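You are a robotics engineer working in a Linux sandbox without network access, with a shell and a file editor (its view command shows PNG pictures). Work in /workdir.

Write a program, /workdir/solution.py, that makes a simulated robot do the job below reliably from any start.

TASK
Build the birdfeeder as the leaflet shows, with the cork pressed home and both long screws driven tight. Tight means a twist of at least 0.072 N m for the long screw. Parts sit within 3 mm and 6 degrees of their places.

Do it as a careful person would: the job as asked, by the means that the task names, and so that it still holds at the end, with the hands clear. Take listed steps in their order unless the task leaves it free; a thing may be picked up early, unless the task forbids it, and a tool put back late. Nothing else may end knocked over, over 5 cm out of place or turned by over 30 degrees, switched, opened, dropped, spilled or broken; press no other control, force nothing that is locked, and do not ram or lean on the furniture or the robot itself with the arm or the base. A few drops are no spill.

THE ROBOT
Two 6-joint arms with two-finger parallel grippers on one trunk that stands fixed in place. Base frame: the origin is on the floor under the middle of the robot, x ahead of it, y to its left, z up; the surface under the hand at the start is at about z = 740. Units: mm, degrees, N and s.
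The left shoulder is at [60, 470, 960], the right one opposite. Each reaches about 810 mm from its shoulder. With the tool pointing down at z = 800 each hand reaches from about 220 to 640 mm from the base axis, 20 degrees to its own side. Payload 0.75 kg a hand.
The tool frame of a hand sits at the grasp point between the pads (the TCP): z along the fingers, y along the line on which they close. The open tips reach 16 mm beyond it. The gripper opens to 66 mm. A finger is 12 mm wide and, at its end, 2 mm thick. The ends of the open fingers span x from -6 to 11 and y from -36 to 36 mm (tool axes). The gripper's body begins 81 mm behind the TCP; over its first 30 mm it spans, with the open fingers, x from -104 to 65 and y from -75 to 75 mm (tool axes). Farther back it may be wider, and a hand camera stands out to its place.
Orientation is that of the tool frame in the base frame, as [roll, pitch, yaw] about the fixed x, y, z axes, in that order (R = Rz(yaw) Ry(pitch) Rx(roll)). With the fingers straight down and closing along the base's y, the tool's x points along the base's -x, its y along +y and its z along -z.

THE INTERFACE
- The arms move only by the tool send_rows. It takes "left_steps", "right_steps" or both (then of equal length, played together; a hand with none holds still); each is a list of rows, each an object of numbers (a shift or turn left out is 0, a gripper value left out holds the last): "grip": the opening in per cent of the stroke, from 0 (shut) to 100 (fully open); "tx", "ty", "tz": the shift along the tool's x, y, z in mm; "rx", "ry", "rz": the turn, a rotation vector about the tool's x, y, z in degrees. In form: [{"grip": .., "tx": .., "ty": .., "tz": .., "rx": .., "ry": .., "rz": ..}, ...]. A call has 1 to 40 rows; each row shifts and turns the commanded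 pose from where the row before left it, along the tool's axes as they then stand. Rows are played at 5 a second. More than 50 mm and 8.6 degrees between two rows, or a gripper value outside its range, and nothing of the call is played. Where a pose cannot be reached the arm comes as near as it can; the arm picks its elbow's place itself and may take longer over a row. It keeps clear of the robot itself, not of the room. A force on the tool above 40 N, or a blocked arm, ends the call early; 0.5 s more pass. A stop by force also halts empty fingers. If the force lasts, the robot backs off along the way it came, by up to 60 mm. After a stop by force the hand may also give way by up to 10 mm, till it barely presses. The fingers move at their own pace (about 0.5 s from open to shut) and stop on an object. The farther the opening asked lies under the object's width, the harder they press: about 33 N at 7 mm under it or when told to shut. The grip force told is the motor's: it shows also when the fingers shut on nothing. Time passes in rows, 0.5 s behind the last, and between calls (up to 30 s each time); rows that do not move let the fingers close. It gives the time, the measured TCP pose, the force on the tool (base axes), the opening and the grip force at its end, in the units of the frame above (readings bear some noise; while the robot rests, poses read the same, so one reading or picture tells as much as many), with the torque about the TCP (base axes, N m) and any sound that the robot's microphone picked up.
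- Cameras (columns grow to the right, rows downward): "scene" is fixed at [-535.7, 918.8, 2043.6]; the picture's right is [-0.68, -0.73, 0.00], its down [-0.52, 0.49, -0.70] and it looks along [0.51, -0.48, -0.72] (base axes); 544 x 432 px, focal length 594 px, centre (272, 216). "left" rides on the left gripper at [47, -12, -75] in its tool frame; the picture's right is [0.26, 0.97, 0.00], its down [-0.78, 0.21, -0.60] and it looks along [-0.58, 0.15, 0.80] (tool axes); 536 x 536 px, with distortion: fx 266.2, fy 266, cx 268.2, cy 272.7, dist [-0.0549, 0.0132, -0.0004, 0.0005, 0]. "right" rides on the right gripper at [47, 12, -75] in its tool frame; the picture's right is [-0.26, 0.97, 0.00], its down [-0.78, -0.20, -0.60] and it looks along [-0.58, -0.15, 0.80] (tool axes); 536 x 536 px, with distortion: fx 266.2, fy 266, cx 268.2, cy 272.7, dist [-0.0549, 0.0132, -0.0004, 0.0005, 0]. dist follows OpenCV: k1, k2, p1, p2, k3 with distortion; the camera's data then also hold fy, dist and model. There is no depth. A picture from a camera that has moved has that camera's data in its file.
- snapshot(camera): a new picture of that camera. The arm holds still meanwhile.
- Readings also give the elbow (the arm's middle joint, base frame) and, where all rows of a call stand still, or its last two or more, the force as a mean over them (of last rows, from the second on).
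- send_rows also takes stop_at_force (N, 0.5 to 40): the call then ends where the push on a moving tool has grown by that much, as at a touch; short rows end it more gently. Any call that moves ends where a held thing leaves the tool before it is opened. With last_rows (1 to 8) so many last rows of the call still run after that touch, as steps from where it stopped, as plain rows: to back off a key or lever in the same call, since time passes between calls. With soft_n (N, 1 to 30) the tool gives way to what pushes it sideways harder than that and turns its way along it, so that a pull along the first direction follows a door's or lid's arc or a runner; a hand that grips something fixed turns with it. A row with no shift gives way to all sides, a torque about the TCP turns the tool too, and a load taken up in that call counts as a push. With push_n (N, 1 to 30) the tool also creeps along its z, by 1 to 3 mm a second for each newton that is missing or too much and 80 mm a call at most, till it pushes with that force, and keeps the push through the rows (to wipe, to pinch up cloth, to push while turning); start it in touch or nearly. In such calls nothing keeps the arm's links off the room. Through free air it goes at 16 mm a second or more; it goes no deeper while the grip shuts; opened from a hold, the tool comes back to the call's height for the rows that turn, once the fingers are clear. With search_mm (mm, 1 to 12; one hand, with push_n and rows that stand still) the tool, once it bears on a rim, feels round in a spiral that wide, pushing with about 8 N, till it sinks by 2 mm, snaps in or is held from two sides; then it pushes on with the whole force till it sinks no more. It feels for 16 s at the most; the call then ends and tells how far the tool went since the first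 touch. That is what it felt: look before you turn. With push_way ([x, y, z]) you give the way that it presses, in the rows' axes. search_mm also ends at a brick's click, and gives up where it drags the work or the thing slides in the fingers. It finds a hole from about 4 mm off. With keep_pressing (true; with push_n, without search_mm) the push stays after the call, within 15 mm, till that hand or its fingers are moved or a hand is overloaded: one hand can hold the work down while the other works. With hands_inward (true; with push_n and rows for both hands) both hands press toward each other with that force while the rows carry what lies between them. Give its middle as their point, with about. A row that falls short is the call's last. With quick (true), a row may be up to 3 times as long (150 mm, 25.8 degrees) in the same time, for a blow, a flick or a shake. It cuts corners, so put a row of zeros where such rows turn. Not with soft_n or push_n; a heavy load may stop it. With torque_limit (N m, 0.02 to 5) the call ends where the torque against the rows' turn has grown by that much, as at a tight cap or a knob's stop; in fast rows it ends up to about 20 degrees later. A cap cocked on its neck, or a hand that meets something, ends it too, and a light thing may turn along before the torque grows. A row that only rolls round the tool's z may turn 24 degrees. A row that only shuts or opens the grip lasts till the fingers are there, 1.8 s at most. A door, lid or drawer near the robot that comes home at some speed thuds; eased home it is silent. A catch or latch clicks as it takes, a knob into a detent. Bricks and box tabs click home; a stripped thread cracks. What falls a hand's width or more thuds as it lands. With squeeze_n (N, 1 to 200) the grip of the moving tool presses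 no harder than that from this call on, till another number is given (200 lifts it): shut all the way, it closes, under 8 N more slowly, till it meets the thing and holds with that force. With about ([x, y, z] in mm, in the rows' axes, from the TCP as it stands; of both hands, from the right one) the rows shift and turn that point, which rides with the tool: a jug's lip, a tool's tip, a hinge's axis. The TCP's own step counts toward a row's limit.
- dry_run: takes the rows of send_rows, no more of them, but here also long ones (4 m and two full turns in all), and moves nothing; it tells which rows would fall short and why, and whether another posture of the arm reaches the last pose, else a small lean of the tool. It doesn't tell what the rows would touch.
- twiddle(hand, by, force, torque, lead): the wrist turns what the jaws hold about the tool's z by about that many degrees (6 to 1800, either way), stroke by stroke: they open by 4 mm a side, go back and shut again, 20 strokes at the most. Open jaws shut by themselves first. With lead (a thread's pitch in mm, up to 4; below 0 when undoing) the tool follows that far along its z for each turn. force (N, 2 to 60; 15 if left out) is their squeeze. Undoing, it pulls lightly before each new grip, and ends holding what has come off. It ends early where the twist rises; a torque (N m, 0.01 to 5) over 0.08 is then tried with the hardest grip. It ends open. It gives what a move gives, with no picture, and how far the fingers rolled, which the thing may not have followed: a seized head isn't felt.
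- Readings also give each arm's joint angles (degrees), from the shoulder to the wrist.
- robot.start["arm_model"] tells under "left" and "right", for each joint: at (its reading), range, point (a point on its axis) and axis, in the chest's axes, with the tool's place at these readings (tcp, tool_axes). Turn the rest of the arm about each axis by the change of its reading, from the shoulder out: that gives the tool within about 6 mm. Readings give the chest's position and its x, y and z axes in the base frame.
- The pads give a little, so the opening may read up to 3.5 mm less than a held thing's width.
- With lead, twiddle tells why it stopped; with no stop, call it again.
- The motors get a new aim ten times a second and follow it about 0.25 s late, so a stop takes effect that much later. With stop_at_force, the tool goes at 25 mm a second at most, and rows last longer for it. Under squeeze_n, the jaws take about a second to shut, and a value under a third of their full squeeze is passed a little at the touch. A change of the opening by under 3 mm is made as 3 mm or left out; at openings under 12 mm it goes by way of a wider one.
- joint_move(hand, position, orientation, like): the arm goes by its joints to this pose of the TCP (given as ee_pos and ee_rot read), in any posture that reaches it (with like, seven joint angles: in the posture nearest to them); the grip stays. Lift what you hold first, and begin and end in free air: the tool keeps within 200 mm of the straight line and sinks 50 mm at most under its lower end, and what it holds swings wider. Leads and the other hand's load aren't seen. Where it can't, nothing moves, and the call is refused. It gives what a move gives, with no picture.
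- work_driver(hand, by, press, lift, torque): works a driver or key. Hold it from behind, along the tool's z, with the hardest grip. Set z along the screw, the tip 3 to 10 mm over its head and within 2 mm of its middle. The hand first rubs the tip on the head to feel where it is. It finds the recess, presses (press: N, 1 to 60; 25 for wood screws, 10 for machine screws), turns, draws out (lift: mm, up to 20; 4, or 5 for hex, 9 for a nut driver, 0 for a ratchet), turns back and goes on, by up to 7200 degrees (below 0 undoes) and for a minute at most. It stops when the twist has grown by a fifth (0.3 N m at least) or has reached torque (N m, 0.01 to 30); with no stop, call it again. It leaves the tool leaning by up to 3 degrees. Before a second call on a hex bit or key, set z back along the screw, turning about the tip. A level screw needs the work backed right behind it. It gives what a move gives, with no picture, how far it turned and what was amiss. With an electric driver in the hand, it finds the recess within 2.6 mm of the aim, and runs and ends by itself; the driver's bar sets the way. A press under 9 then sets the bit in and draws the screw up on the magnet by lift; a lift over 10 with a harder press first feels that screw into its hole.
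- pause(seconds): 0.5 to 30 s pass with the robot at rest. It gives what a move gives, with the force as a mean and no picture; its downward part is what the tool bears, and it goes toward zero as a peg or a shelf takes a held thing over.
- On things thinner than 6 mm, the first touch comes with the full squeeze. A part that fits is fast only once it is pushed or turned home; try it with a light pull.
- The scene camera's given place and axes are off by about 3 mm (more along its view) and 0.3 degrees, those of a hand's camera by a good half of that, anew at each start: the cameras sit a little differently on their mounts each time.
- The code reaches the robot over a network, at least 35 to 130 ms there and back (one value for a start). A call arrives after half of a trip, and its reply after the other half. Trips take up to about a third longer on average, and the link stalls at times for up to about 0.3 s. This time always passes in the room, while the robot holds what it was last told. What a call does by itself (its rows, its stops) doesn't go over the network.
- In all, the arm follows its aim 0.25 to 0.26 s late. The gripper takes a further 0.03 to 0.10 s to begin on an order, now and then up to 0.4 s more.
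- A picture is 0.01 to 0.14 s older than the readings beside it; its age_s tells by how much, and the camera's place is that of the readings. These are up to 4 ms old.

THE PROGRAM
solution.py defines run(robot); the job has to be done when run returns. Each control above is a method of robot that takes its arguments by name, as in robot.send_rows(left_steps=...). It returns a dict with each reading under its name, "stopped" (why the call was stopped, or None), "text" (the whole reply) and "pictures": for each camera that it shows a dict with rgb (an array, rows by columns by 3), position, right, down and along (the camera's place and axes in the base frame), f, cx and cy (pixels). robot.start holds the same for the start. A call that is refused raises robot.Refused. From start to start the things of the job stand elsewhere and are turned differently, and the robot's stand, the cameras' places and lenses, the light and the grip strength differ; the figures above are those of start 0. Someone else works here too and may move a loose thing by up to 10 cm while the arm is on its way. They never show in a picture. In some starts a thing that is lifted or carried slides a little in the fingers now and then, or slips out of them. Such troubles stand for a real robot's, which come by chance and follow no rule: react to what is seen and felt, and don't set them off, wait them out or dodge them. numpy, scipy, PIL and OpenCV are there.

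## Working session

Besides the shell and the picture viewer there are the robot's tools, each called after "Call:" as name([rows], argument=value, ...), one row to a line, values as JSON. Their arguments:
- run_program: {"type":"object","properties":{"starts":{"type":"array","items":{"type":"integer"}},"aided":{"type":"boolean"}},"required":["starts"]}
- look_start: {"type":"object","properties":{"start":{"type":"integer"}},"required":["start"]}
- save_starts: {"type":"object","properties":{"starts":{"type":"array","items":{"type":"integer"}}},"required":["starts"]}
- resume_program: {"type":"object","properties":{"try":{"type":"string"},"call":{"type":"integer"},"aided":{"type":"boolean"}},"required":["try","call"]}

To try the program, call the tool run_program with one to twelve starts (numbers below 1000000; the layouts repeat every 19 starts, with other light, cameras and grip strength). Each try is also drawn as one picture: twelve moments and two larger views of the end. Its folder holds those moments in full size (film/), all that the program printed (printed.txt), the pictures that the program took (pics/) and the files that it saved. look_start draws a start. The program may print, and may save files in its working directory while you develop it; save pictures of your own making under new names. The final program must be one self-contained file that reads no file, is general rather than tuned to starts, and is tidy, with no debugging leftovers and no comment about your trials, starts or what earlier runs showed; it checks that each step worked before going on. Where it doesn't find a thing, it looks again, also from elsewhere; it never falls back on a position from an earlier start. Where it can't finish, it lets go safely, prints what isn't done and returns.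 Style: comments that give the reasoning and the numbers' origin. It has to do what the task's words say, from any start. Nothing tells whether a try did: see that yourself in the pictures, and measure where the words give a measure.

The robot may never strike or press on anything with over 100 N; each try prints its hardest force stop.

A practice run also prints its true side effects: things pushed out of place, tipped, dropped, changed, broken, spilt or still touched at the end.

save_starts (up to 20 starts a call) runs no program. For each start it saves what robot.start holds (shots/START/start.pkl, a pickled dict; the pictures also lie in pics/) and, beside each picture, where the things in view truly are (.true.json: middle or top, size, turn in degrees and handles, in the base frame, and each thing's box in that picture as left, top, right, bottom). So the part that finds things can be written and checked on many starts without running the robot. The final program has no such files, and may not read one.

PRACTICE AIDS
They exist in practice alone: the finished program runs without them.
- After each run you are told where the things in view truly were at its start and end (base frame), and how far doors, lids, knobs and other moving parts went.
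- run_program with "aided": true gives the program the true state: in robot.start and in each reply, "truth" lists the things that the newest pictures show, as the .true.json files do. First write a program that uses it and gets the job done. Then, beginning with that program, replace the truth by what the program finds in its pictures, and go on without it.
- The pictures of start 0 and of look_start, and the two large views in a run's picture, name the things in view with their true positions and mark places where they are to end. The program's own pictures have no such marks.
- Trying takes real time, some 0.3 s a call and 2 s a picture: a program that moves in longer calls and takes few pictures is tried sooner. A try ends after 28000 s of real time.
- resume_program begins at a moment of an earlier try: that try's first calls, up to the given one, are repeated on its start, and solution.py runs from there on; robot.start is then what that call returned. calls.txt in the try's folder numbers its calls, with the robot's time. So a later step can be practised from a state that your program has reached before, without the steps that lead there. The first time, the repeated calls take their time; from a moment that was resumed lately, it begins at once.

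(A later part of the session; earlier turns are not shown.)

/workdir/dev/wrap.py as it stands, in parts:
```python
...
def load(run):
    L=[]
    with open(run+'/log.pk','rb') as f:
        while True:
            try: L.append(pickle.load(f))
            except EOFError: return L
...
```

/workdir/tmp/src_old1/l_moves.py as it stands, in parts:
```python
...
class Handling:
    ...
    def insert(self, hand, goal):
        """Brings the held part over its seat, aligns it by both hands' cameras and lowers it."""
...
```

```bash
cd /workdir; python - <<'E'
import sys; sys.path.insert(0,'dev')
import wrap as W
L=W.load('runs/022_start20')
for i in (15,16,18,19):
    n,k,r=L[i]
    print(490+i,n,{a:b for a,b in k.items() if 'steps' not in a})
    for key in ('t','right_ee_pos','right_ee_rot','right_force','right_wrist_torque','right_joint angles','stopped','turned','heard'):
        if key in r: print('   ',key,r[key])
    for t in r.get('truth',[]):
        if 'screw' in t['name'] : print('   ',{a:b for a,b in t.items() if a not in('box','size')})
print(L[18][2]['text'][-700:])
E
cat > dev/x_drive.py <<'E'
import json, numpy as np, sys
sys.path.insert(0,'/workdir/dev')
def show(r,tag=''):
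    f=lambda k: np.round(r.get(k,[0]),2).tolist()
    tr=''
    for t in r.get('truth',[]):
        if 'shaft' in t['name']: tr+=' shaft %s now %s tilt %s'%(t.get('pivot'),t.get('now'),t.get('tilt'))
        elif 'long' in t['name'] and t['centre'][1]<-150: tr+=' screw %s yaw %s'%(t['centre'],t.get('yaw'))
    print(tag,'t',r['t'],f('right_ee_pos'),f('right_ee_rot'),'F',f('right_force'),'M',f('right_wrist_torque'),r.get('stopped'),r.get('heard'),r.get('turned'),tr)
def run(robot):
    c=json.load(open('/workdir/tmp/x.json'))
    show(robot.pause(seconds=0.5),'start')
    for name,k in c:
        r=getattr(robot,name)(**k)
        if name!='snapshot': show(r,name[:4])
E
cp solution.py tmp/stub.py
cat > solution.py <<'E'
import sys; sys.path.insert(0,'/workdir/dev')
from x_drive import run
E
python - <<'E'
import json
c=[['snapshot',{'camera':'scene'}],['send_rows',{'right_steps':[{'tz':2}]*3}]]
c+=[['send_rows',{'right_steps':[{}]*5,'push_n':8}]]*14
json.dump(c,open('/workdir/tmp/x.json','w'))
E
```

```text
505 send_rows {}
    t 1228.4
    right_ee_pos [349.9, -196.9, 1044.2]
    right_ee_rot [178.8, -2.1, 176.1]
    right_force [3.6, 2.5, -3.0]
    right_wrist_torque [-0.09, 0.08, -0.02]
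    right_joint angles [42.1, 8.0, 0.0, 83.0, 2.4, 89.7, 46.0]
    stopped None
    {'name': 'long screw', 'centre': [344.0, -197.0, 820.0], 'yaw': 1.0, 'tilt': 0, 'foot_top_z': [754.0, 886.0]}
    {'name': 'long screw', 'centre': [340.0, -47.0, 820.0], 'yaw': 36.0, 'tilt': 0, 'foot_top_z': [754.0, 886.0]}
    {'name': 'electric cross screwdriver', 'centre': [344.0, -196.0, 1047.0], 'yaw': -90.0, 'tilt': 0, 'foot_top_z': [980.0, 1114.0]}
    {'name': 'electric cross screwdriver shaft', 'centre': [343.0, -196.0, 943.0], 'moves': 'turns', 'axis': [0.0, 0.0, 1.0], 'pivot': [343.0, -196.0, 894.0], 'now': 0.0, 'shut_open': [0.0, 360.0]}
    {'name': 'cross screwdriver', 'centre': [530.0, -416.0, 841.0], 'yaw': -90.0, 'tilt': 1, 'foot_top_z': [746.0, 936.0]}
506 snapshot {'camera': 'right'}
    stopped None
    {'name': 'long screw', 'centre': [344.0, -197.0, 820.0], 'yaw': 1.0, 'tilt': 0, 'foot_top_z': [754.0, 886.0]}
    {'name': 'long screw', 'centre': [340.0, -47.0, 820.0], 'yaw': 36.0, 'tilt': 0, 'foot_top_z': [754.0, 886.0]}
    {'name': 'electric cross screwdriver', 'centre': [344.0, -196.0, 1047.0], 'yaw': -90.0, 'tilt': 0, 'foot_top_z': [980.0, 1114.0]}
    {'name': 'electric cross screwdriver shaft', 'centre': [344.0, -195.0, 943.0], 'moves': 'turns', 'axis': [0.0, 0.0, 1.0], 'pivot': [344.0, -195.0, 894.0], 'now': 0.0, 'shut_open': [0.0, 360.0]}
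    {'name': 'cross screwdriver', 'centre': [530.0, -416.0, 841.0], 'yaw': -90.0, 'tilt': 1, 'foot_top_z': [746.0, 936.0]}
508 work_driver {'hand': 'right', 'by': 7200, 'press': 12, 'lift': 4, 'torque': 0.1}
    t 1253.4
    right_ee_pos [317.0, -232.1, 1022.6]
    right_ee_rot [165.6, 7.3, 173.9]
    right_force [0.2, 1.1, -0.3]
    right_wrist_torque [0.11, -0.16, -0.09]
    right_joint angles [40.1, -10.9, 0.0, 110.8, 5.3, 64.9, 43.6]
    stopped the bit has left its recess
    turned 0.0
    {'name': 'long screw', 'centre': [344.0, -197.0, 820.0], 'yaw': 4.0, 'tilt': 0, 'foot_top_z': [754.0, 886.0]}
    {'name': 'long screw', 'centre': [340.0, -47.0, 820.0], 'yaw': 36.0, 'tilt': 0, 'foot_top_z': [754.0, 886.0]}
    {'name': 'electric cross screwdriver', 'centre': [310.0, -232.0, 1024.0], 'yaw': -89.0, 'tilt': 16, 'foot_top_z': [952.0, 1097.0]}
    {'name': 'electric cross screwdriver shaft', 'centre': [328.0, -209.0, 924.0], 'moves': 'turns', 'axis': [-0.17, -0.22, 0.96], 'pivot': [337.0, -199.0, 877.0], 'now': -187.3, 'shut_open': [0.0, 360.0]}
    {'name': 'cross screwdriver', 'centre': [530.0, -416.0, 841.0], 'yaw': -90.0, 'tilt': 1, 'foot_top_z': [746.0, 936.0]}
509 send_rows {}
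    t 1254.6
    right_ee_pos [314.8, -233.7, 1039.5]
    right_ee_rot [166.7, 6.2, 174.4]
    right_force [-0.5, 0.9, -8.8]
    right_wrist_torque [0.12, -0.1, 0.02]
    right_joint angles [40.0, -10.9, 0.0, 107.2, 5.3, 70.0, 43.6]
    stopped None
    {'name': 'long screw', 'centre': [344.0, -197.0, 820.0], 'yaw': 4.0, 'tilt': 0, 'foot_top_z': [754.0, 886.0]}
    {'name': 'long screw', 'centre': [340.0, -47.0, 820.0], 'yaw': 36.0, 'tilt': 0, 'foot_top_z': [754.0, 886.0]}
    {'name': 'electric cross screwdriver', 'centre': [308.0, -234.0, 1041.0], 'yaw': -89.0, 'tilt': 15, 'foot_top_z': [969.0, 1114.0]}
    {'name': 'electric cross screwdriver shaft', 'centre': [324.0, -213.0, 941.0], 'moves': 'turns', 'axis': [-0.15, -0.2, 0.97], 'pivot': [332.0, -203.0, 893.0], 'now': -187.3, 'shut_open': [0.0, 360.0]}
    {'name': 'cross screwdriver', 'centre': [530.0, -416.0, 841.0], 'yaw': -90.0, 'tilt': 1, 'foot_top_z': [746.0, 936.0]}
-143.0, 968.6]
left_ee_rot: [-180.0, 52.4, 149.4]
left_force: [-0.5, -2.3, 0.0]
left_wrist_torque: [0.03, -0.05, -0.02]
left_grip_width: 65.9
left_gripper_force: 0.1
left_joint angles: [89.4, 40.1, 0.0, 61.6, -52.8, 58.3, 79.8]
left_elbow: [62.9, 230.8, 1150.8]
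right_ee_pos: [317.0, -232.1, 1022.6]
right_ee_rot: [165.6, 7.3, 173.9]
right_force: [0.2, 1.1, -0.3]
right_wrist_torque: [0.11, -0.16, -0.09]
right_grip_width: 41.6
right_gripper_force: 30.7
right_joint angles: [40.1, -10.9, 0.0, 110.8, 5.3, 64.9, 43.6]
right_elbow: [61.0, -469.1, 1266.0]
chest position: [0.1, -0.2, 960.1]
chest axes: [[1.0, 0.0, 0.0], [0.0, 1.0, 0.0], [0.0, 0.0, 1.0]]
turned: 0.0
stopped: the bit has left its recess
```

Call:
resume_program(try="022_start20", call=507, aided=true)

```text
start 20: the program ran to its end; ended at 1253 s after 17 calls; force stops 0; side effects: feeder tools power is still touched; picture: runs/023_start20/film.png
truly, at the start (base frame, mm): feeder base middle [467.0, 62.0, 754.0], turned 90.0 degrees; seed wedge middle [246.0, 108.0, 756.0], turned -82.0 degrees; feeder gable middle [495.0, 433.0, 790.0], turned -121.0 degrees; clear pane middle [460.0, 265.0, 782.0], turned -90.0 degrees; feeder perch middle [261.0, 302.0, 746.0], turned -89.0 degrees; feeder gable middle [364.0, 489.0, 790.0], turned -107.0 degrees; clear pane middle [520.0, 265.0, 782.0], turned -90.0 degrees; feeder perch middle [390.0, 337.0, 746.0], turned -88.0 degrees; green feeder roof middle [312.0, -206.0, 761.0], turned -90.0 degrees; feeder hanger middle [444.0, -233.0, 771.0], turned -96.0 degrees; filler cork middle [489.0, -102.0, 752.0], turned 147.0 degrees; long screw middle [530.0, -160.0, 812.0], turned -90.0 degrees; long screw middle [530.0, -210.0, 812.0], turned -90.0 degrees; electric cross screwdriver middle [529.0, -333.0, 899.0], turned -90.0 degrees; cross screwdriver middle [530.0, -416.0, 841.0], turned -90.0 degrees; leaflet middle [749.0, 279.0, 873.0], turned -100.0 degrees
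truly, at the end (base frame, mm): feeder base middle [342.0, -122.0, 754.0], turned 91.0 degrees; seed wedge middle [342.0, -121.0, 772.0], turned -89.0 degrees; feeder gable middle [341.0, -46.0, 806.0], turned -89.0 degrees; feeder perch middle [248.0, -123.0, 756.0], turned 91.0 degrees; feeder gable middle [344.0, -196.0, 806.0], turned 91.0 degrees; clear pane middle [306.0, -121.0, 812.0], turned -89.0 degrees; feeder perch middle [437.0, -119.0, 756.0], turned 91.0 degrees; green feeder roof middle [342.0, -121.0, 853.0], turned -89.0 degrees; feeder hanger middle [343.0, -121.0, 905.0], turned -89.0 degrees; filler cork middle [342.0, -121.0, 874.0], turned -153.0 degrees; long screw middle [344.0, -197.0, 815.0], turned -131.0 degrees; long screw middle [340.0, -47.0, 820.0], turned 35.0 degrees; electric cross screwdriver middle [348.0, -198.0, 1031.0], turned -89.0 degrees; way bar (green end pushed in: it drives in; red: o middle [341.0, -197.0, 980.0], slid to 5.0 (shut -5.0, open 5.0); electric cross screwdriver shaft middle [345.0, -197.0, 927.0], turned to -2387.7 degrees (shut 0.0, open 360.0); cross screwdriver middle [530.0, -416.0, 841.0], turned -90.0 degrees
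truly, parts that move: way bar (green end pushed in: it drives in; red: o slides from -5 (shut) to 5 (open) mm: 5 at the start, 5 to 5 on the way, 5 at the end; electric cross screwdriver shaft turns from 0 (shut) to 360 (open) degrees: 0 at the start, -2387.7 to 0 on the way, -2387.7 at the end
.0] now -286.8 tilt None
send t 1235.7 [352.0, -197.1, 1033.5] [177.6, -0.7, 175.7] F [0.8, 0.8, 5.9] M [0.04, -0.1, -0.02] None None None  screw [344.0, -197.0, 818.0] yaw 50.0 shaft [341.0, -195.0, 884.0] now -696.3 tilt None
send t 1237.3 [353.8, -197.5, 1032.7] [177.2, -0.3, 175.6] F [-1.2, -2.9, 3.7] M [0.19, -0.27, -0.01] None None None  screw [344.0, -197.0, 817.0] yaw 6.0 shaft [343.0, -194.0, 883.0] now -1112.2 tilt None
send t 1238.9 [353.6, -199.0, 1030.0] [177.8, -0.5, 175.6] F [2.0, 0.2, 6.8] M [-0.18, 0.09, 0.01] None None None  screw [344.0, -197.0, 816.0] yaw -17.0 shaft [344.0, -197.0, 880.0] now -1509.4 tilt None
send t 1240.5 [353.6, -199.1, 1029.4] [177.8, -0.5, 175.6] F [2.0, -0.8, 7.0] M [-0.17, 0.04, 0.03] None None None  screw [344.0, -197.0, 816.0] yaw 16.0 shaft [344.0, -197.0, 879.0] now -1840.3 tilt None
send t 1242.1 [353.4, -198.6, 1028.6] [177.8, -0.5, 175.6] F [2.8, -0.3, 6.6] M [-0.2, 0.02, -0.01] None None None  screw [344.0, -197.0, 815.0] yaw 28.0 shaft [344.0, -197.0, 879.0] now -2193.3 tilt None
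send t 1243.7 [353.5, -198.8, 1027.6] [177.8, -0.5, 176.3] F [3.2, -1.2, 8.3] M [-0.23, -0.01, 0.33] None click None  screw [344.0, -197.0, 815.0] yaw -130.0 shaft [344.0, -197.0, 878.0] now -2387.1 tilt None
send t 1245.3 [353.4, -198.7, 1027.6] [177.8, -0.4, 176.5] F [2.5, -1.0, 9.8] M [-0.21, 0.0, 0.43] None click None  screw [344.0, -197.0, 815.0] yaw -131.0 shaft [344.0, -197.0, 878.0] now -2387.7 tilt None
send t 1246.9 [353.4, -198.7, 1027.6] [177.8, -0.4, 176.4] F [2.7, -0.9, 8.8] M [-0.26, 0.05, 0.37] None None None  screw [344.0, -197.0, 815.0] yaw -131.0 shaft [344.0, -197.0, 878.0] now -2387.7 tilt None
send t 1248.5 [353.4, -198.7, 1027.6] [177.8, -0.4, 176.4] F [1.9, -1.0, 8.0] M [-0.25, 0.04, 0.33] None None None  screw [344.0, -197.0, 815.0] yaw -131.0 shaft [344.0, -197.0, 878.0] now -2387.7 tilt None
send t 1250.1 [353.4, -198.7, 1027.6] [177.8, -0.4, 176.3] F [0.7, -0.6, 8.6] M [-0.27, -0.03, 0.33] None None None  screw [344.0, -197.0, 815.0] yaw -131.0 shaft [344.0, -197.0, 878.0] now -2387.7 tilt None
send t 1251.7 [353.3, -198.7, 1027.5] [177.8, -0.4, 176.3] F [2.7, -1.2, 8.7] M [-0.27, 0.05, 0.35] None None None  screw [344.0, -197.0, 815.0] yaw -131.0 shaft [344.0, -197.0, 878.0] now -2387.7 tilt None
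send t 1253.2 [353.3, -198.7, 1027.5] [177.8, -0.4, 176.3] F [2.6, -0.6, 8.8] M [-0.24, 0.0, 0.34] None None None  screw [344.0, -197.0, 815.0] yaw -131.0 shaft [344.0, -197.0, 878.0] now -2387.7 tilt None
```

```bash
cd /workdir; cat runs/023_start20/printed.txt | cut -c1-230; grep -rn -i "clutch\|torque" shots/0/*.json shots/0/pics/*true.json 2>/dev/null | head -3; ls shots/0 shots/0/pics
```

```text
start t 1229.7 [350.3, -196.5, 1044.3] [178.7, -2.0, 176.1] F [4.4, 4.5, -1.7] M [-0.13, 0.08, -0.02] None None None  screw [344.0, -197.0, 820.0] yaw 1.0 shaft [344.0, -195.0, 894.0] now 0.0 tilt None
send t 1231.0 [351.0, -195.8, 1038.6] [178.5, -1.8, 176.0] F [6.2, 5.2, 0.3] M [-0.11, 0.07, -0.07] None None None  screw [344.0, -197.0, 820.0] yaw 1.0 shaft [345.0, -194.0, 888.0] now 0.0 tilt None
send t 1232.6 [351.7, -198.5, 1035.3] [178.2, -1.2, 175.8] F [-0.1, -0.6, 4.0] M [-0.2, 0.11, -0.01] None None None  screw [344.0, -197.0, 820.0] yaw -74.0 shaft [347.0, -196.0, 885.0] now -89.8 tilt None
send t 1234.1 [350.4, -198.6, 1034.5] [178.1, -1.3, 175.8] F [-1.6, -2.7, 4.1] M [-0.23, 0.22, 0.08] None None None  screw [344.0, -197.0, 819.0] yaw 93.0 shaft [340.0, -197.0, 885.0] now -286.8 tilt None
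send t 1235.7 [352.0, -197.1, 1033.5] [177.6, -0.7, 175.7] F [0.8, 0.8, 5.9] M [0.04, -0.1, -0.02] None None None  screw [344.0, -197.0, 818.0] yaw 50.0 shaft [341.0, -195.0, 884.0] now -696.3 tilt None
send t 1237.3 [353.8, -197.5, 1032.7] [177.2, -0.3, 175.6] F [-1.2, -2.9, 3.7] M [0.19, -0.27, -0.01] None None None  screw [344.0, -197.0, 817.0] yaw 6.0 shaft [343.0, -194.0, 883.0] now -1112.2 tilt None
send t 1238.9 [353.6, -199.0, 1030.0] [177.8, -0.5, 175.6] F [2.0, 0.2, 6.8] M [-0.18, 0.09, 0.01] None None None  screw [344.0, -197.0, 816.0] yaw -17.0 shaft [344.0, -197.0, 880.0] now -1509.4 tilt None
send t 1240.5 [353.6, -199.1, 1029.4] [177.8, -0.5, 175.6] F [2.0, -0.8, 7.0] M [-0.17, 0.04, 0.03] None None None  screw [344.0, -197.0, 816.0] yaw 16.0 shaft [344.0, -197.0, 879.0] now -1840.3 tilt None
send t 1242.1 [353.4, -198.6, 1028.6] [177.8, -0.5, 175.6] F [2.8, -0.3, 6.6] M [-0.2, 0.02, -0.01] None None None  screw [344.0, -197.0, 815.0] yaw 28.0 shaft [344.0, -197.0, 879.0] now -2193.3 tilt None
send t 1243.7 [353.5, -198.8, 1027.6] [177.8, -0.5, 176.3] F [3.2, -1.2, 8.3] M [-0.23, -0.01, 0.33] None click None  screw [344.0, -197.0, 815.0] yaw -130.0 shaft [344.0, -197.0, 878.0] now -2387.1 tilt None
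send t 1245.3 [353.4, -198.7, 1027.6] [177.8, -0.4, 176.5] F [2.5, -1.0, 9.8] M [-0.21, 0.0, 0.43] None click None  screw [344.0, -197.0, 815.0] yaw -131.0 shaft [344.0, -197.0, 878.0] now -2387.7 tilt None
send t 1246.9 [353.4, -198.7, 1027.6] [177.8, -0.4, 176.4] F [2.7, -0.9, 8.8] M [-0.26, 0.05, 0.37] None None None  screw [344.0, -197.0, 815.0] yaw -131.0 shaft [344.0, -197.0, 878.0] now -2387.7 tilt None
send t 1248.5 [353.4, -198.7, 1027.6] [177.8, -0.4, 176.4] F [1.9, -1.0, 8.0] M [-0.25, 0.04, 0.33] None None None  screw [344.0, -197.0, 815.0] yaw -131.0 shaft [344.0, -197.0, 878.0] now -2387.7 tilt None
send t 1250.1 [353.4, -198.7, 1027.6] [177.8, -0.4, 176.3] F [0.7, -0.6, 8.6] M [-0.27, -0.03, 0.33] None None None  screw [344.0, -197.0, 815.0] yaw -131.0 shaft [344.0, -197.0, 878.0] now -2387.7 tilt None
send t 1251.7 [353.3, -198.7, 1027.5] [177.8, -0.4, 176.3] F [2.7, -1.2, 8.7] M [-0.27, 0.05, 0.35] None None None  screw [344.0, -197.0, 815.0] yaw -131.0 shaft [344.0, -197.0, 878.0] now -2387.7 tilt None
send t 1253.2 [353.3, -198.7, 1027.5] [177.8, -0.4, 176.3] F [2.6, -0.6, 8.8] M [-0.24, 0.0, 0.34] None None None  screw [344.0, -197.0, 815.0] yaw -131.0 shaft [344.0, -197.0, 878.0] now -2387.7 tilt None
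shots/0:
pics
start.pkl

shots/0/pics:
000_left.json
000_left.png
000_left.true.json
000_right.json
000_right.png
000_right.true.json
000_scene.json
000_scene.png
000_scene.true.json
```

```bash
cd /workdir; for d in runs/012_*; do echo $d $(stat -c '%y' $d/solution.py | cut -c12-19) $(stat -c '%y' $d/printed.txt | cut -c12-19) $(tail -1 $d/printed.txt | cut -c1-80); done; cat dev/sol.py; cat dev/fake.py | head -80; cat dev/plantest.py dev/pt.sh
```

```text
runs/012_start19 11:11:37 11:12:39 right 14 24.495269332266712 0 89.4 60.559693813323975
runs/012_start20 11:11:18 11:12:18 right 14 12.208137346741799 3 87.1 58.50779700279236
runs/012_start21 11:11:18 11:12:17 right 15 7.594336186971336 1 87.1 57.689430475234985
runs/012_start22 11:11:18 11:12:18 right 14 23.744391590104872 0 87.0 58.92218804359436
runs/012_start23 11:11:38 11:12:39 right 14 10.862942677852484 0 96.6 59.94063687324524
runs/012_start24 11:11:18 11:12:16 right 14 6.93311820073072 0 83.0 56.28520941734314
runs/012_start25 11:11:37 11:12:38 right 14 17.800245540115895 3 90.6 58.768720865249634
runs/012_start26 11:11:37 11:12:37 right 14 25.464363488960565 0 89.2 58.80650019645691
runs/012_start27 11:11:56 11:12:52 right 14 9.91230369487132 3 89.0 55.103373527526855
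runs/012_start28 11:11:56 11:12:49 right 13 29.79903647672586 4 78.8 52.205745697021484
exec(open('/workdir/dev/lib.py').read())
"offline robot: ideal kinematics, blank pictures"
import pickle, numpy as np
class Fake:
    class Refused(Exception): pass
    def __init__(s,G,layout):
        s.G=G; s.start=pickle.load(open(f'/workdir/shots/{layout}/start.pkl','rb')); s.start['truth']=pickle.load(open('/workdir/tmp/lay.pkl','rb'))[layout]
        R=G['Rotation']; s.T={n:G['pose'](s.start[n+'_ee_pos'],R.from_euler('xyz',s.start[n+'_ee_rot'],degrees=True).as_matrix()) for n in('left','right')}
        s.w={n:66. for n in s.T}; s.t=0; s.n=0
        s.mount={n:G['inv'](s.T[n])@G['given_pose'](s.start['pictures'][n]) for n in s.T}
    def reply(s):
        R=s.G['Rotation']; r={'t':s.t,'stopped':None,'text':''}; s.n+=1
        for n,T in s.T.items():
            r[n+'_ee_pos']=T[:3,3].tolist(); r[n+'_ee_rot']=R.from_matrix(T[:3,:3]).as_euler('xyz',degrees=True).tolist(); r[n+'_grip_width']=s.w[n]; r[n+'_force']=[0,0,0]
        return r
    def joint_move(s,hand,position,orientation,like):
        s.T[hand]=s.G['pose'](position,s.G['Rotation'].from_euler('xyz',orientation,degrees=True).as_matrix()); s.t+=1; return s.reply()
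    def send_rows(s,left_steps=None,right_steps=None,**k):
        for n,rows in(('left',left_steps),('right',right_steps)):
            for r in rows or []:
                s.T[n]=s.T[n]@s.G['from_twist']([r.get(k,0) for k in('tx','ty','tz')]+[r.get(k,0)*np.pi/180 for k in('rx','ry','rz')])
                if 'grip' in r: s.w[n]=r['grip']*.66
        s.t+=.5+.2*len(left_steps or right_steps); return s.reply()
    def work_driver(s,**k): s.t+=10; return s.reply()
    def snapshot(s,camera):
        C=s.T[camera]@s.mount[camera]; s.n+=1
        return {'pictures':{camera:dict(s.start['pictures'][camera],position=C[:3,3],right=C[:3,0],down=C[:3,1],along=C[:3,2])}}
"offline: the whole job with a perfect world (no pictures)"
exec(open('/workdir/dev/sv.py').read())
from fake import Fake
import traceback
Hand.lag=lambda s,q,way: np.zeros(6)
def open_to(s,w):
    if w==0: w=getattr(s,'next_size',0)
    s.send([{'grip':s.grip_of(w)}]); return w
Hand.open_to=open_to
_close=Handling.close_on
def close_on(s,hand,thing,grasp): hand.next_size=grasp.size; return _close(s,hand,thing,grasp)
Handling.close_on=close_on
def look(s,eyes,*things): s.bench.robot.n+=len(eyes); s.bench.robot.pics+=len(eyes); return True
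Handling.look=look
_let=Handling.let_go
def let_go(s,hand,parent,dev):
    t=hand.held; _let(s,hand,parent,dev)
    if parent is s.base and t.kind in (ROOF,HANGER): t.T=shifted(t.T,2*EZ)
Handling.let_go=let_go
_wd=Hand.withdraw
def withdraw(s,by):
    _wd(s,by)
    if s.held is None: c=s.bench.of(CORK)[0]; c.T=pose((0,0,30.5)); s.bench.heard='snap'
    else:
        c=min(s.bench.of(SCREW),key=lambda t:np.linalg.norm((t.pose()-s.pose())[:2,3])); c.T=c.seat
Hand.withdraw=withdraw
Survey.draw_outlooks=lambda s,h:[]
LEAF={0:(742,184,-87),1:(749,279,-100),2:(783,232,-86),3:(795,116,-88),4:(793,302,-91),5:(717,222,-96),6:(675,123,-86),7:(755,214,-91),8:(785,238,-87),9:(668,260,-99),10:(768,224,-99)}
def stock(s):
    b=s.bench; tr=truths(LAY[b.robot.layout]); sx=[T for k,T in tr if k is PANE_RACK][0][0,3]-490
    x,y,a=LEAF.get(b.robot.layout,(740+sx,200,-90)); tr.append((LEAFLET,flat(x,y,740,a)))
    for k,T in tr:
        if k not in (PANE,SCREW,HAND_DRIVER):
            if k is PERCH: T=flat(*T[:2,3],746 if T[2,3]<750 else 755.7,yaw_of(T))
            s.fill(b.add(k,T,lying(k,1,1)))
    s.base=b.of(BASE)[0]; b.unseen=[]; b.park(b.left); b.park(b.right)
Survey.take_stock=stock
print_=print
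for lay in map(int,sys.argv[1].split(',')):
    r=Fake(globals(),lay); r.layout=lay; r.pics=0; t0=time.time(); NOTEF[0]=open(f'/workdir/tmp/plan{lay}.txt','w')
    msgs=[]; print=lambda *a,**k: msgs.append(a[0])
    try: j=Job(r); j.build(); res='ok'
    except Trouble as e: res='TROUBLE '+str(e)
    except Exception: res=traceback.format_exc()
    L=open(f'/workdir/tmp/plan{lay}.txt').read().split('\n')
    print_(lay,res,set(msgs),'calls',r.n,'pics',r.pics,'sim %.0f'%r.t,'cpu %.0f'%(time.time()-t0),' '.join(l.split()[1][:3]+l.split()[2][0]+'%.0f'%float(l.split()[4]) for l in L if l.startswith('plan')),[l[4:] for l in L if l.startswith('way')][:1],flush=True)
cd /workdir; python dev/plantest.py ${1:-0,2,4,6,8,10,12,14,16,18} > tmp/pt_a.txt 2>&1 & cd /workdir; python dev/plantest.py ${2:-1,3,5,7,9,11,13,15,17} > tmp/pt_b.txt 2>&1; wait; cat tmp/pt_a.txt tmp/pt_b.txt
```

```bash
cd /workdir; cat src/e_view.py
```

```text
# ----------------------------------------------------------------------------
# Pictures: a thing's pose is measured by laying its shape's edges on the picture's edges.
# ----------------------------------------------------------------------------
def given_pose(picture):
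    axes = np.c_[picture['right'], picture['down'], picture['along']]
    return pose(picture['position'], Rotation.from_matrix(axes).as_matrix())


class Lens:
    def __init__(self, picture):
        self.size = np.asarray(picture['rgb']).shape[1::-1]
        self.focal = np.array([picture['f'], picture.get('fy', picture['f'])], float)
        self.centre = np.array([picture['cx'], picture['cy']], float)
        self.dist = np.array(picture.get('dist', np.zeros(5)), float)

    def project(self, points):
        z = np.maximum(points[:, 2], 1.0)
        x, y = np.clip(points[:, 0] / z, -2, 2), np.clip(points[:, 1] / z, -2, 2)
        k1, k2, p1, p2, k3 = self.dist
        r2 = x * x + y * y
        gain = 1 + r2 * (k1 + r2 * (k2 + r2 * k3))
        return np.stack([x * gain + 2 * p1 * x * y + p2 * (r2 + 2 * x * x),
                         y * gain + 2 * p2 * x * y + p1 * (r2 + 2 * y * y)], 1) * self.focal + self.centre

    def rays(self, pixels):
        matrix = np.array([[self.focal[0], 0, self.centre[0]], [0, self.focal[1], self.centre[1]], [0, 0, 1]])
        return np.c_[cv2.undistortPoints(np.asarray(pixels, float)[:, None], matrix, self.dist)[:, 0], np.ones(len(pixels))]


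class Edges:
    """Samples of a shape's edges as a camera sees them from the pose T."""

    def __init__(self, lens, rows, T, step):
        self.rows = rows
        points = apply(T, rows[:, :3])
        self.pixel = lens.project(points)
        flow = np.stack([lens.project(points + 0.01 * T[:3, k]) - self.pixel for k in range(3)], 1) * 100
        along = np.einsum('nk,nkp->np', rows[:, 3:6], flow)
        self.normal = unit(along) @ np.array([[0., 1], [-1, 0]])
        across = np.einsum('nkp,np->nk', flow, self.normal)
        # Pixels across the edge for each unit of a twist in the shape's axes.
        self.J = np.c_[across, np.cross(rows[:, :3], across)]
        # Samples closer than 4 pixels share their noise.
        self.share = np.minimum(np.linalg.norm(along, axis=1) * step / 4, 1.5)
        self.zoom = np.linalg.norm(across, axis=1)

    def weights(self, trust):
        """A sample scatters by 0.6 pixels; a whole line is off by 0.15 pixels and 0.08 mm besides."""
        weight = trust * self.share / 0.6 ** 2
        line = np.unique(self.rows[:, 12], return_inverse=True)[1]
        return weight / (1 + np.bincount(line, weight)[line] * (0.15 ** 2 + (0.08 * self.zoom) ** 2))


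class Viewpoint:
    """A hand's camera at the joint angles q, with the picture's area that its own fingers cover."""

    def __init__(self, arm, q, width):
        self.arm, self.lens, self.q = arm, arm.lens, q
        self.blocked = np.ones(self.lens.size[::-1], np.uint8)
        self.blocked[4:-4, 4:-4] = 0
        for points in arm.fingers(width):
            # Grown by 1.2 mm for the camera's uncertain place on the hand.
            grown = np.vstack([points + s * 1.2 * axis for s in SIGNS for axis in (EX, EY, EZ)])
            self.cover(self.blocked, apply(inv(arm.camera_on_hand()), grown))

    def cover(self, mask, points):
        """Marks the outline of a convex body, given by points in the camera's frame, with a rim of 2 pixels."""
        outline = cv2.convexHull((points[:, :2] / np.maximum(points[:, 2:], 3)).astype(np.float32))[:, 0]
        outline = np.linspace(outline, np.roll(outline, -1, 0), 5, endpoint=False, axis=1).reshape(-1, 2)
        outline = np.rint(self.lens.project(np.c_[outline, np.ones(len(outline))] * 10)).astype(np.int32)
        cv2.fillPoly(mask, [outline], 1)
        cv2.polylines(mask, [outline], True, 1, 5)

    def pose(self):
        return self.arm.pose(self.q) @ self.arm.camera_on_hand()

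    def locate(self):
        T, J = self.arm.locate(self.q)
        T = T @ self.arm.camera_on_hand()
        J[:, self.arm.block.start + 18:self.arm.block.start + 24] += adjoint(T)
        return T, J

    def shows(self, points):
        """Which points, in the camera's frame, fall on the free part of the picture."""
        u, v = np.clip(np.rint(self.lens.project(points)).astype(int), 0, np.array(self.lens.size) - 1).T
        return (points[:, 2] > 10) & (self.blocked[v, u] == 0)

    def visible(self, shape, T, screens=(), stride=1):
        """The edge samples in sight; screens are other shapes with their poses in the camera's frame."""
        eye = inv(T)[:3, 3]
        rows = shape.edges(eye)[::stride]
        rows = rows[self.shows(apply(T, rows[:, :3]))]
        lifted = rows[:, :3] + 0.4 * unit(eye - rows[:, :3]) + 0.2 * (rows[:, 6:9] + rows[:, 9:12])
        for other, To, margin in [(shape, T, -0.15)] + [(other, To, 0.3) for other, To in screens]:
            if len(rows):
                back = inv(To)
                keep = ~other.hides(back[:3, 3], apply(back @ T, lifted), margin)
                rows, lifted = rows[keep], lifted[keep]
        return rows


class Match:
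    """A fitted pose in the camera's frame. weight and pull: the normal equations of the edges alone.
    support: the share of the expected edges that the picture shows there. length: those, in pixels."""

    def __init__(self, T, weight, pull, support, length):
        self.T, self.weight, self.pull, self.support, self.length = T, weight, pull, support, length


class View(Viewpoint):
    def __init__(self, arm, picture, q, width):
        super().__init__(arm, q, width)
        self.image = cv2.GaussianBlur(np.asarray(picture['rgb'], np.float32), (0, 0), 0.6)
        # Most of a picture is plain, so its median slope is the camera's grain.
        slope = np.linalg.norm(self.image[::4, 2::4] - self.image[::4, :-2:4][:, :self.image[:, 2::4].shape[1]], axis=2) / 2
        self.grain = float(np.median(slope[self.blocked[::4, 2::4] == 0]))

    def colours(self):
        """How well each pixel fits each colour class, from 0 to 1. The log ratios of red to green and of
        green to blue do not depend on the light; the grey of table and wall gives the camera's cast."""
        log = np.log(self.image + 6)
        u, v = log[..., 0] - log[..., 1], log[..., 1] - log[..., 2]
        grey = (np.abs(u - 0.04) < 0.15) & (np.abs(v - 0.09) < 0.15) & (self.image[..., 1] > 50) & (self.blocked == 0)
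        u, v = (u - np.median(u[grey]), v - np.median(v[grey])) if grey.sum() > 2000 else (u - 0.04, v - 0.09)

        def ramp(value, none, full):
            return np.clip((value - none) / (full - none), 0, 1)

        return {'wood': ramp(u, 0.22, 0.34) * ramp(v - u, -0.3, -0.1) * ramp(v - u, 0.35, 0.22),
                'pale': ramp(v, 0.08, 0.2) * ramp(u, 0, 0.08) * ramp(u, 0.4, 0.3) * ramp(v - u, 0.4, 0.25),
                'green': ramp(u, -0.06, -0.16) * ramp(v, 0, 0.1), 'red': ramp(u - v, 0.3, 0.6),
                'grey': ramp(np.hypot(u, v), 0.26, 0.12)}

    def edgels(self):
        """The picture's edge pixels: the row and column of each, its ray, that of the next along its edge, and its clearness."""
        gx, gy = (cv2.Sobel(self.image, cv2.CV_32F, dx, 1 - dx, scale=1 / 8) for dx in (1, 0))
        xx, xy, yy = (gx * gx).sum(2), (gx * gy).sum(2), (gy * gy).sum(2)
        slope, across = np.sqrt(xx + yy), np.arctan2(2 * xy, xx - yy) / 2
        v, u = np.nonzero((slope > 1.5 + 1.5 * self.grain) & (self.blocked == 0))
        cos, sin, here = np.cos(across[v, u]), np.sin(across[v, u]), slope[v, u]
        du, dv = np.rint(cos).astype(int), np.rint(sin).astype(int)
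        crest = (here > slope[v - dv, u - du]) & (here >= slope[v + dv, u + du])
        strength = here[crest] - 1 - 1.2 * self.grain
        return ((v[crest], u[crest]), self.lens.rays(np.c_[u, v][crest]), self.lens.rays(np.c_[u - sin, v + cos][crest]),
                strength / (strength + 6))

    def slopes(self, edges, reach):
        """The colour's slope across each sample, from -reach to reach pixels in half pixels."""
        steps = np.arange(-reach - 0.5, reach + 0.6, 0.5)
        along = edges.normal @ np.array([[0., 1], [-1, 0]])
        profile = 0
        for side in (-1.2, 0, 1.2):
            at = ((edges.pixel + side * along)[:, None] + steps[:, None] * edges.normal[:, None]).astype(np.float32)
            profile = profile + cv2.remap(self.image, at, None, cv2.INTER_CUBIC, borderMode=cv2.BORDER_REPLICATE) / 3
        return np.linalg.norm(profile[:, 2:] - profile[:, :-2], axis=2)

    def peaks(self, edges, reach):
        """The places of the slope's peaks across each sample, and how clearly each is an edge (0 to 1)."""
        slope = self.slopes(edges, reach + 0.5)
        before, here, after = slope[:, :-2], slope[:, 1:-1], slope[:, 2:]
        strength = np.where((here > before) & (here >= after), np.maximum(here - 1 - 1.2 * self.grain, 0), 0)
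        offset = 0.25 * (before - after) / np.minimum(before - 2 * here + after, -1e-6)
        return np.arange(-reach, reach + 0.1, 0.5) + np.clip(offset, -0.25, 0.25), strength / (strength + 6)

    def nearest(self, edges, tolerance):
        offset, clear = self.peaks(edges, int(2 * tolerance + 1))
        trust = clear / (1 + (offset / tolerance) ** 2) ** 2
        best = np.arange(len(trust)), trust.argmax(1)
        return offset[best], trust[best]

    def refine(self, shape, T, rows, expected, prior, tolerances):
        """Gauss-Newton steps; the prior holds what the edges leave free."""
        for tolerance in tolerances:
            edges = Edges(self.lens, rows, T, shape.step)
            offset, trust = self.nearest(edges, tolerance)
            weight = edges.weights(trust) * min(1, 0.8 / tolerance) ** 2
            H, pull = edges.J.T @ (weight[:, None] * edges.J), edges.J.T @ (weight * offset)
            step = np.linalg.solve(H + prior, pull - prior @ to_twist(inv(expected) @ T))
            T = T @ from_twist(step)
        shown = trust @ edges.share
        return Match(T, H, pull - H @ step, shown / max(edges.share.sum(), 1e-6), 4 * shown)

    def match(self, shape, expected, doubt, screens=(), guess=None, search=8.0):
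        """The best fit near the expected pose, whose covariance is doubt. Parallel edges make many wrong
        fits, so poses are drawn at random around the best so far, up to some `search` pixels, till that
        brings nothing better: once where the doubt spans two pixels, four times where it spans eight."""
        T = expected if guess is None else guess
        prior = np.linalg.inv(doubt + np.diag(spread(0.05, 0.02) ** 2))
        random = np.random.default_rng(0)
        best, idle, patience = -np.inf, 0, 1
        while idle < patience:
            rows = self.visible(shape, T, screens)
            if len(rows) < 8:
                return None
            few = rows[::1 + len(rows) // 250]
            edges = Edges(self.lens, few, T, shape.step * len(rows) / len(few))
            moves = edges.J.T @ edges.J / len(few)
            scatter = np.linalg.inv(prior / 4 + moves / search ** 2)
            wide = math.sqrt(np.trace(moves @ scatter))
            starts = [T] + (self.draw(edges, T, scatter, moves, wide, random) if wide > 1.5 else [])
            fits = [self.refine(shape, start, few, expected, prior, (2, 1.3, 0.8)) for start in starts]
            errors = [to_twist(inv(expected) @ fit.T) for fit in fits]
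            # One standard deviation against the prior counts as much as a pixel and a half of edge.
            merit = [fit.length * len(rows) / len(few) - 1.5 * e @ prior @ e for fit, e in zip(fits, errors)]
            idle = 0 if max(merit) > best + 0.03 * abs(max(merit)) + 1 else idle + 1
            best, T, patience = max(best, *merit), fits[int(np.argmax(merit))].T, min(int(wide / 4), 4)
        rows = self.visible(shape, T, screens)
        return self.refine(shape, T, rows, expected, prior, (1, 0.7, 0.7)) if len(rows) >= 8 else None

    def draw(self, edges, T, scatter, moves, wide, random):
        """Up to four distinct poses that lay the samples on edges, each draw narrower than the one before."""
        reach = int(2 * wide + 3)
        clear = self.peaks(edges, reach)[1].astype(np.float32)
        twists = random.standard_normal((2000, 6)) @ np.linalg.cholesky(scatter).T * random.uniform(0.2, 1, (2000, 1))
        for blur, count in ((max(wide / 8, 1), 16), (max(wide / 16, 0.8), 10), (0.7, 4)):
            table = cv2.GaussianBlur(cv2.dilate(clear, np.ones((1, 1 + 2 * int(2 * blur)))), (0, 1), 2 * blur)
            place = np.clip(np.rint(2 * (twists @ edges.J.T + reach)).astype(int), 0, table.shape[1] - 1)
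            twists, best = twists[np.argsort(-(table[np.arange(len(table)), place] @ edges.share))], []
            while len(best) < count and len(twists):
                best.append(twists[0])
                twists = twists[(((twists - best[-1]) @ moves) * (twists - best[-1])).sum(1) > (1.5 * blur) ** 2]
            narrow = np.linalg.cholesky(np.linalg.inv(np.linalg.inv(scatter) + moves / blur ** 2))
            twists = np.repeat(best, 100, 0) + random.standard_normal((100 * len(best), 6)) @ narrow.T * 0.7
        return [T @ from_twist(twist) for twist in best]
```

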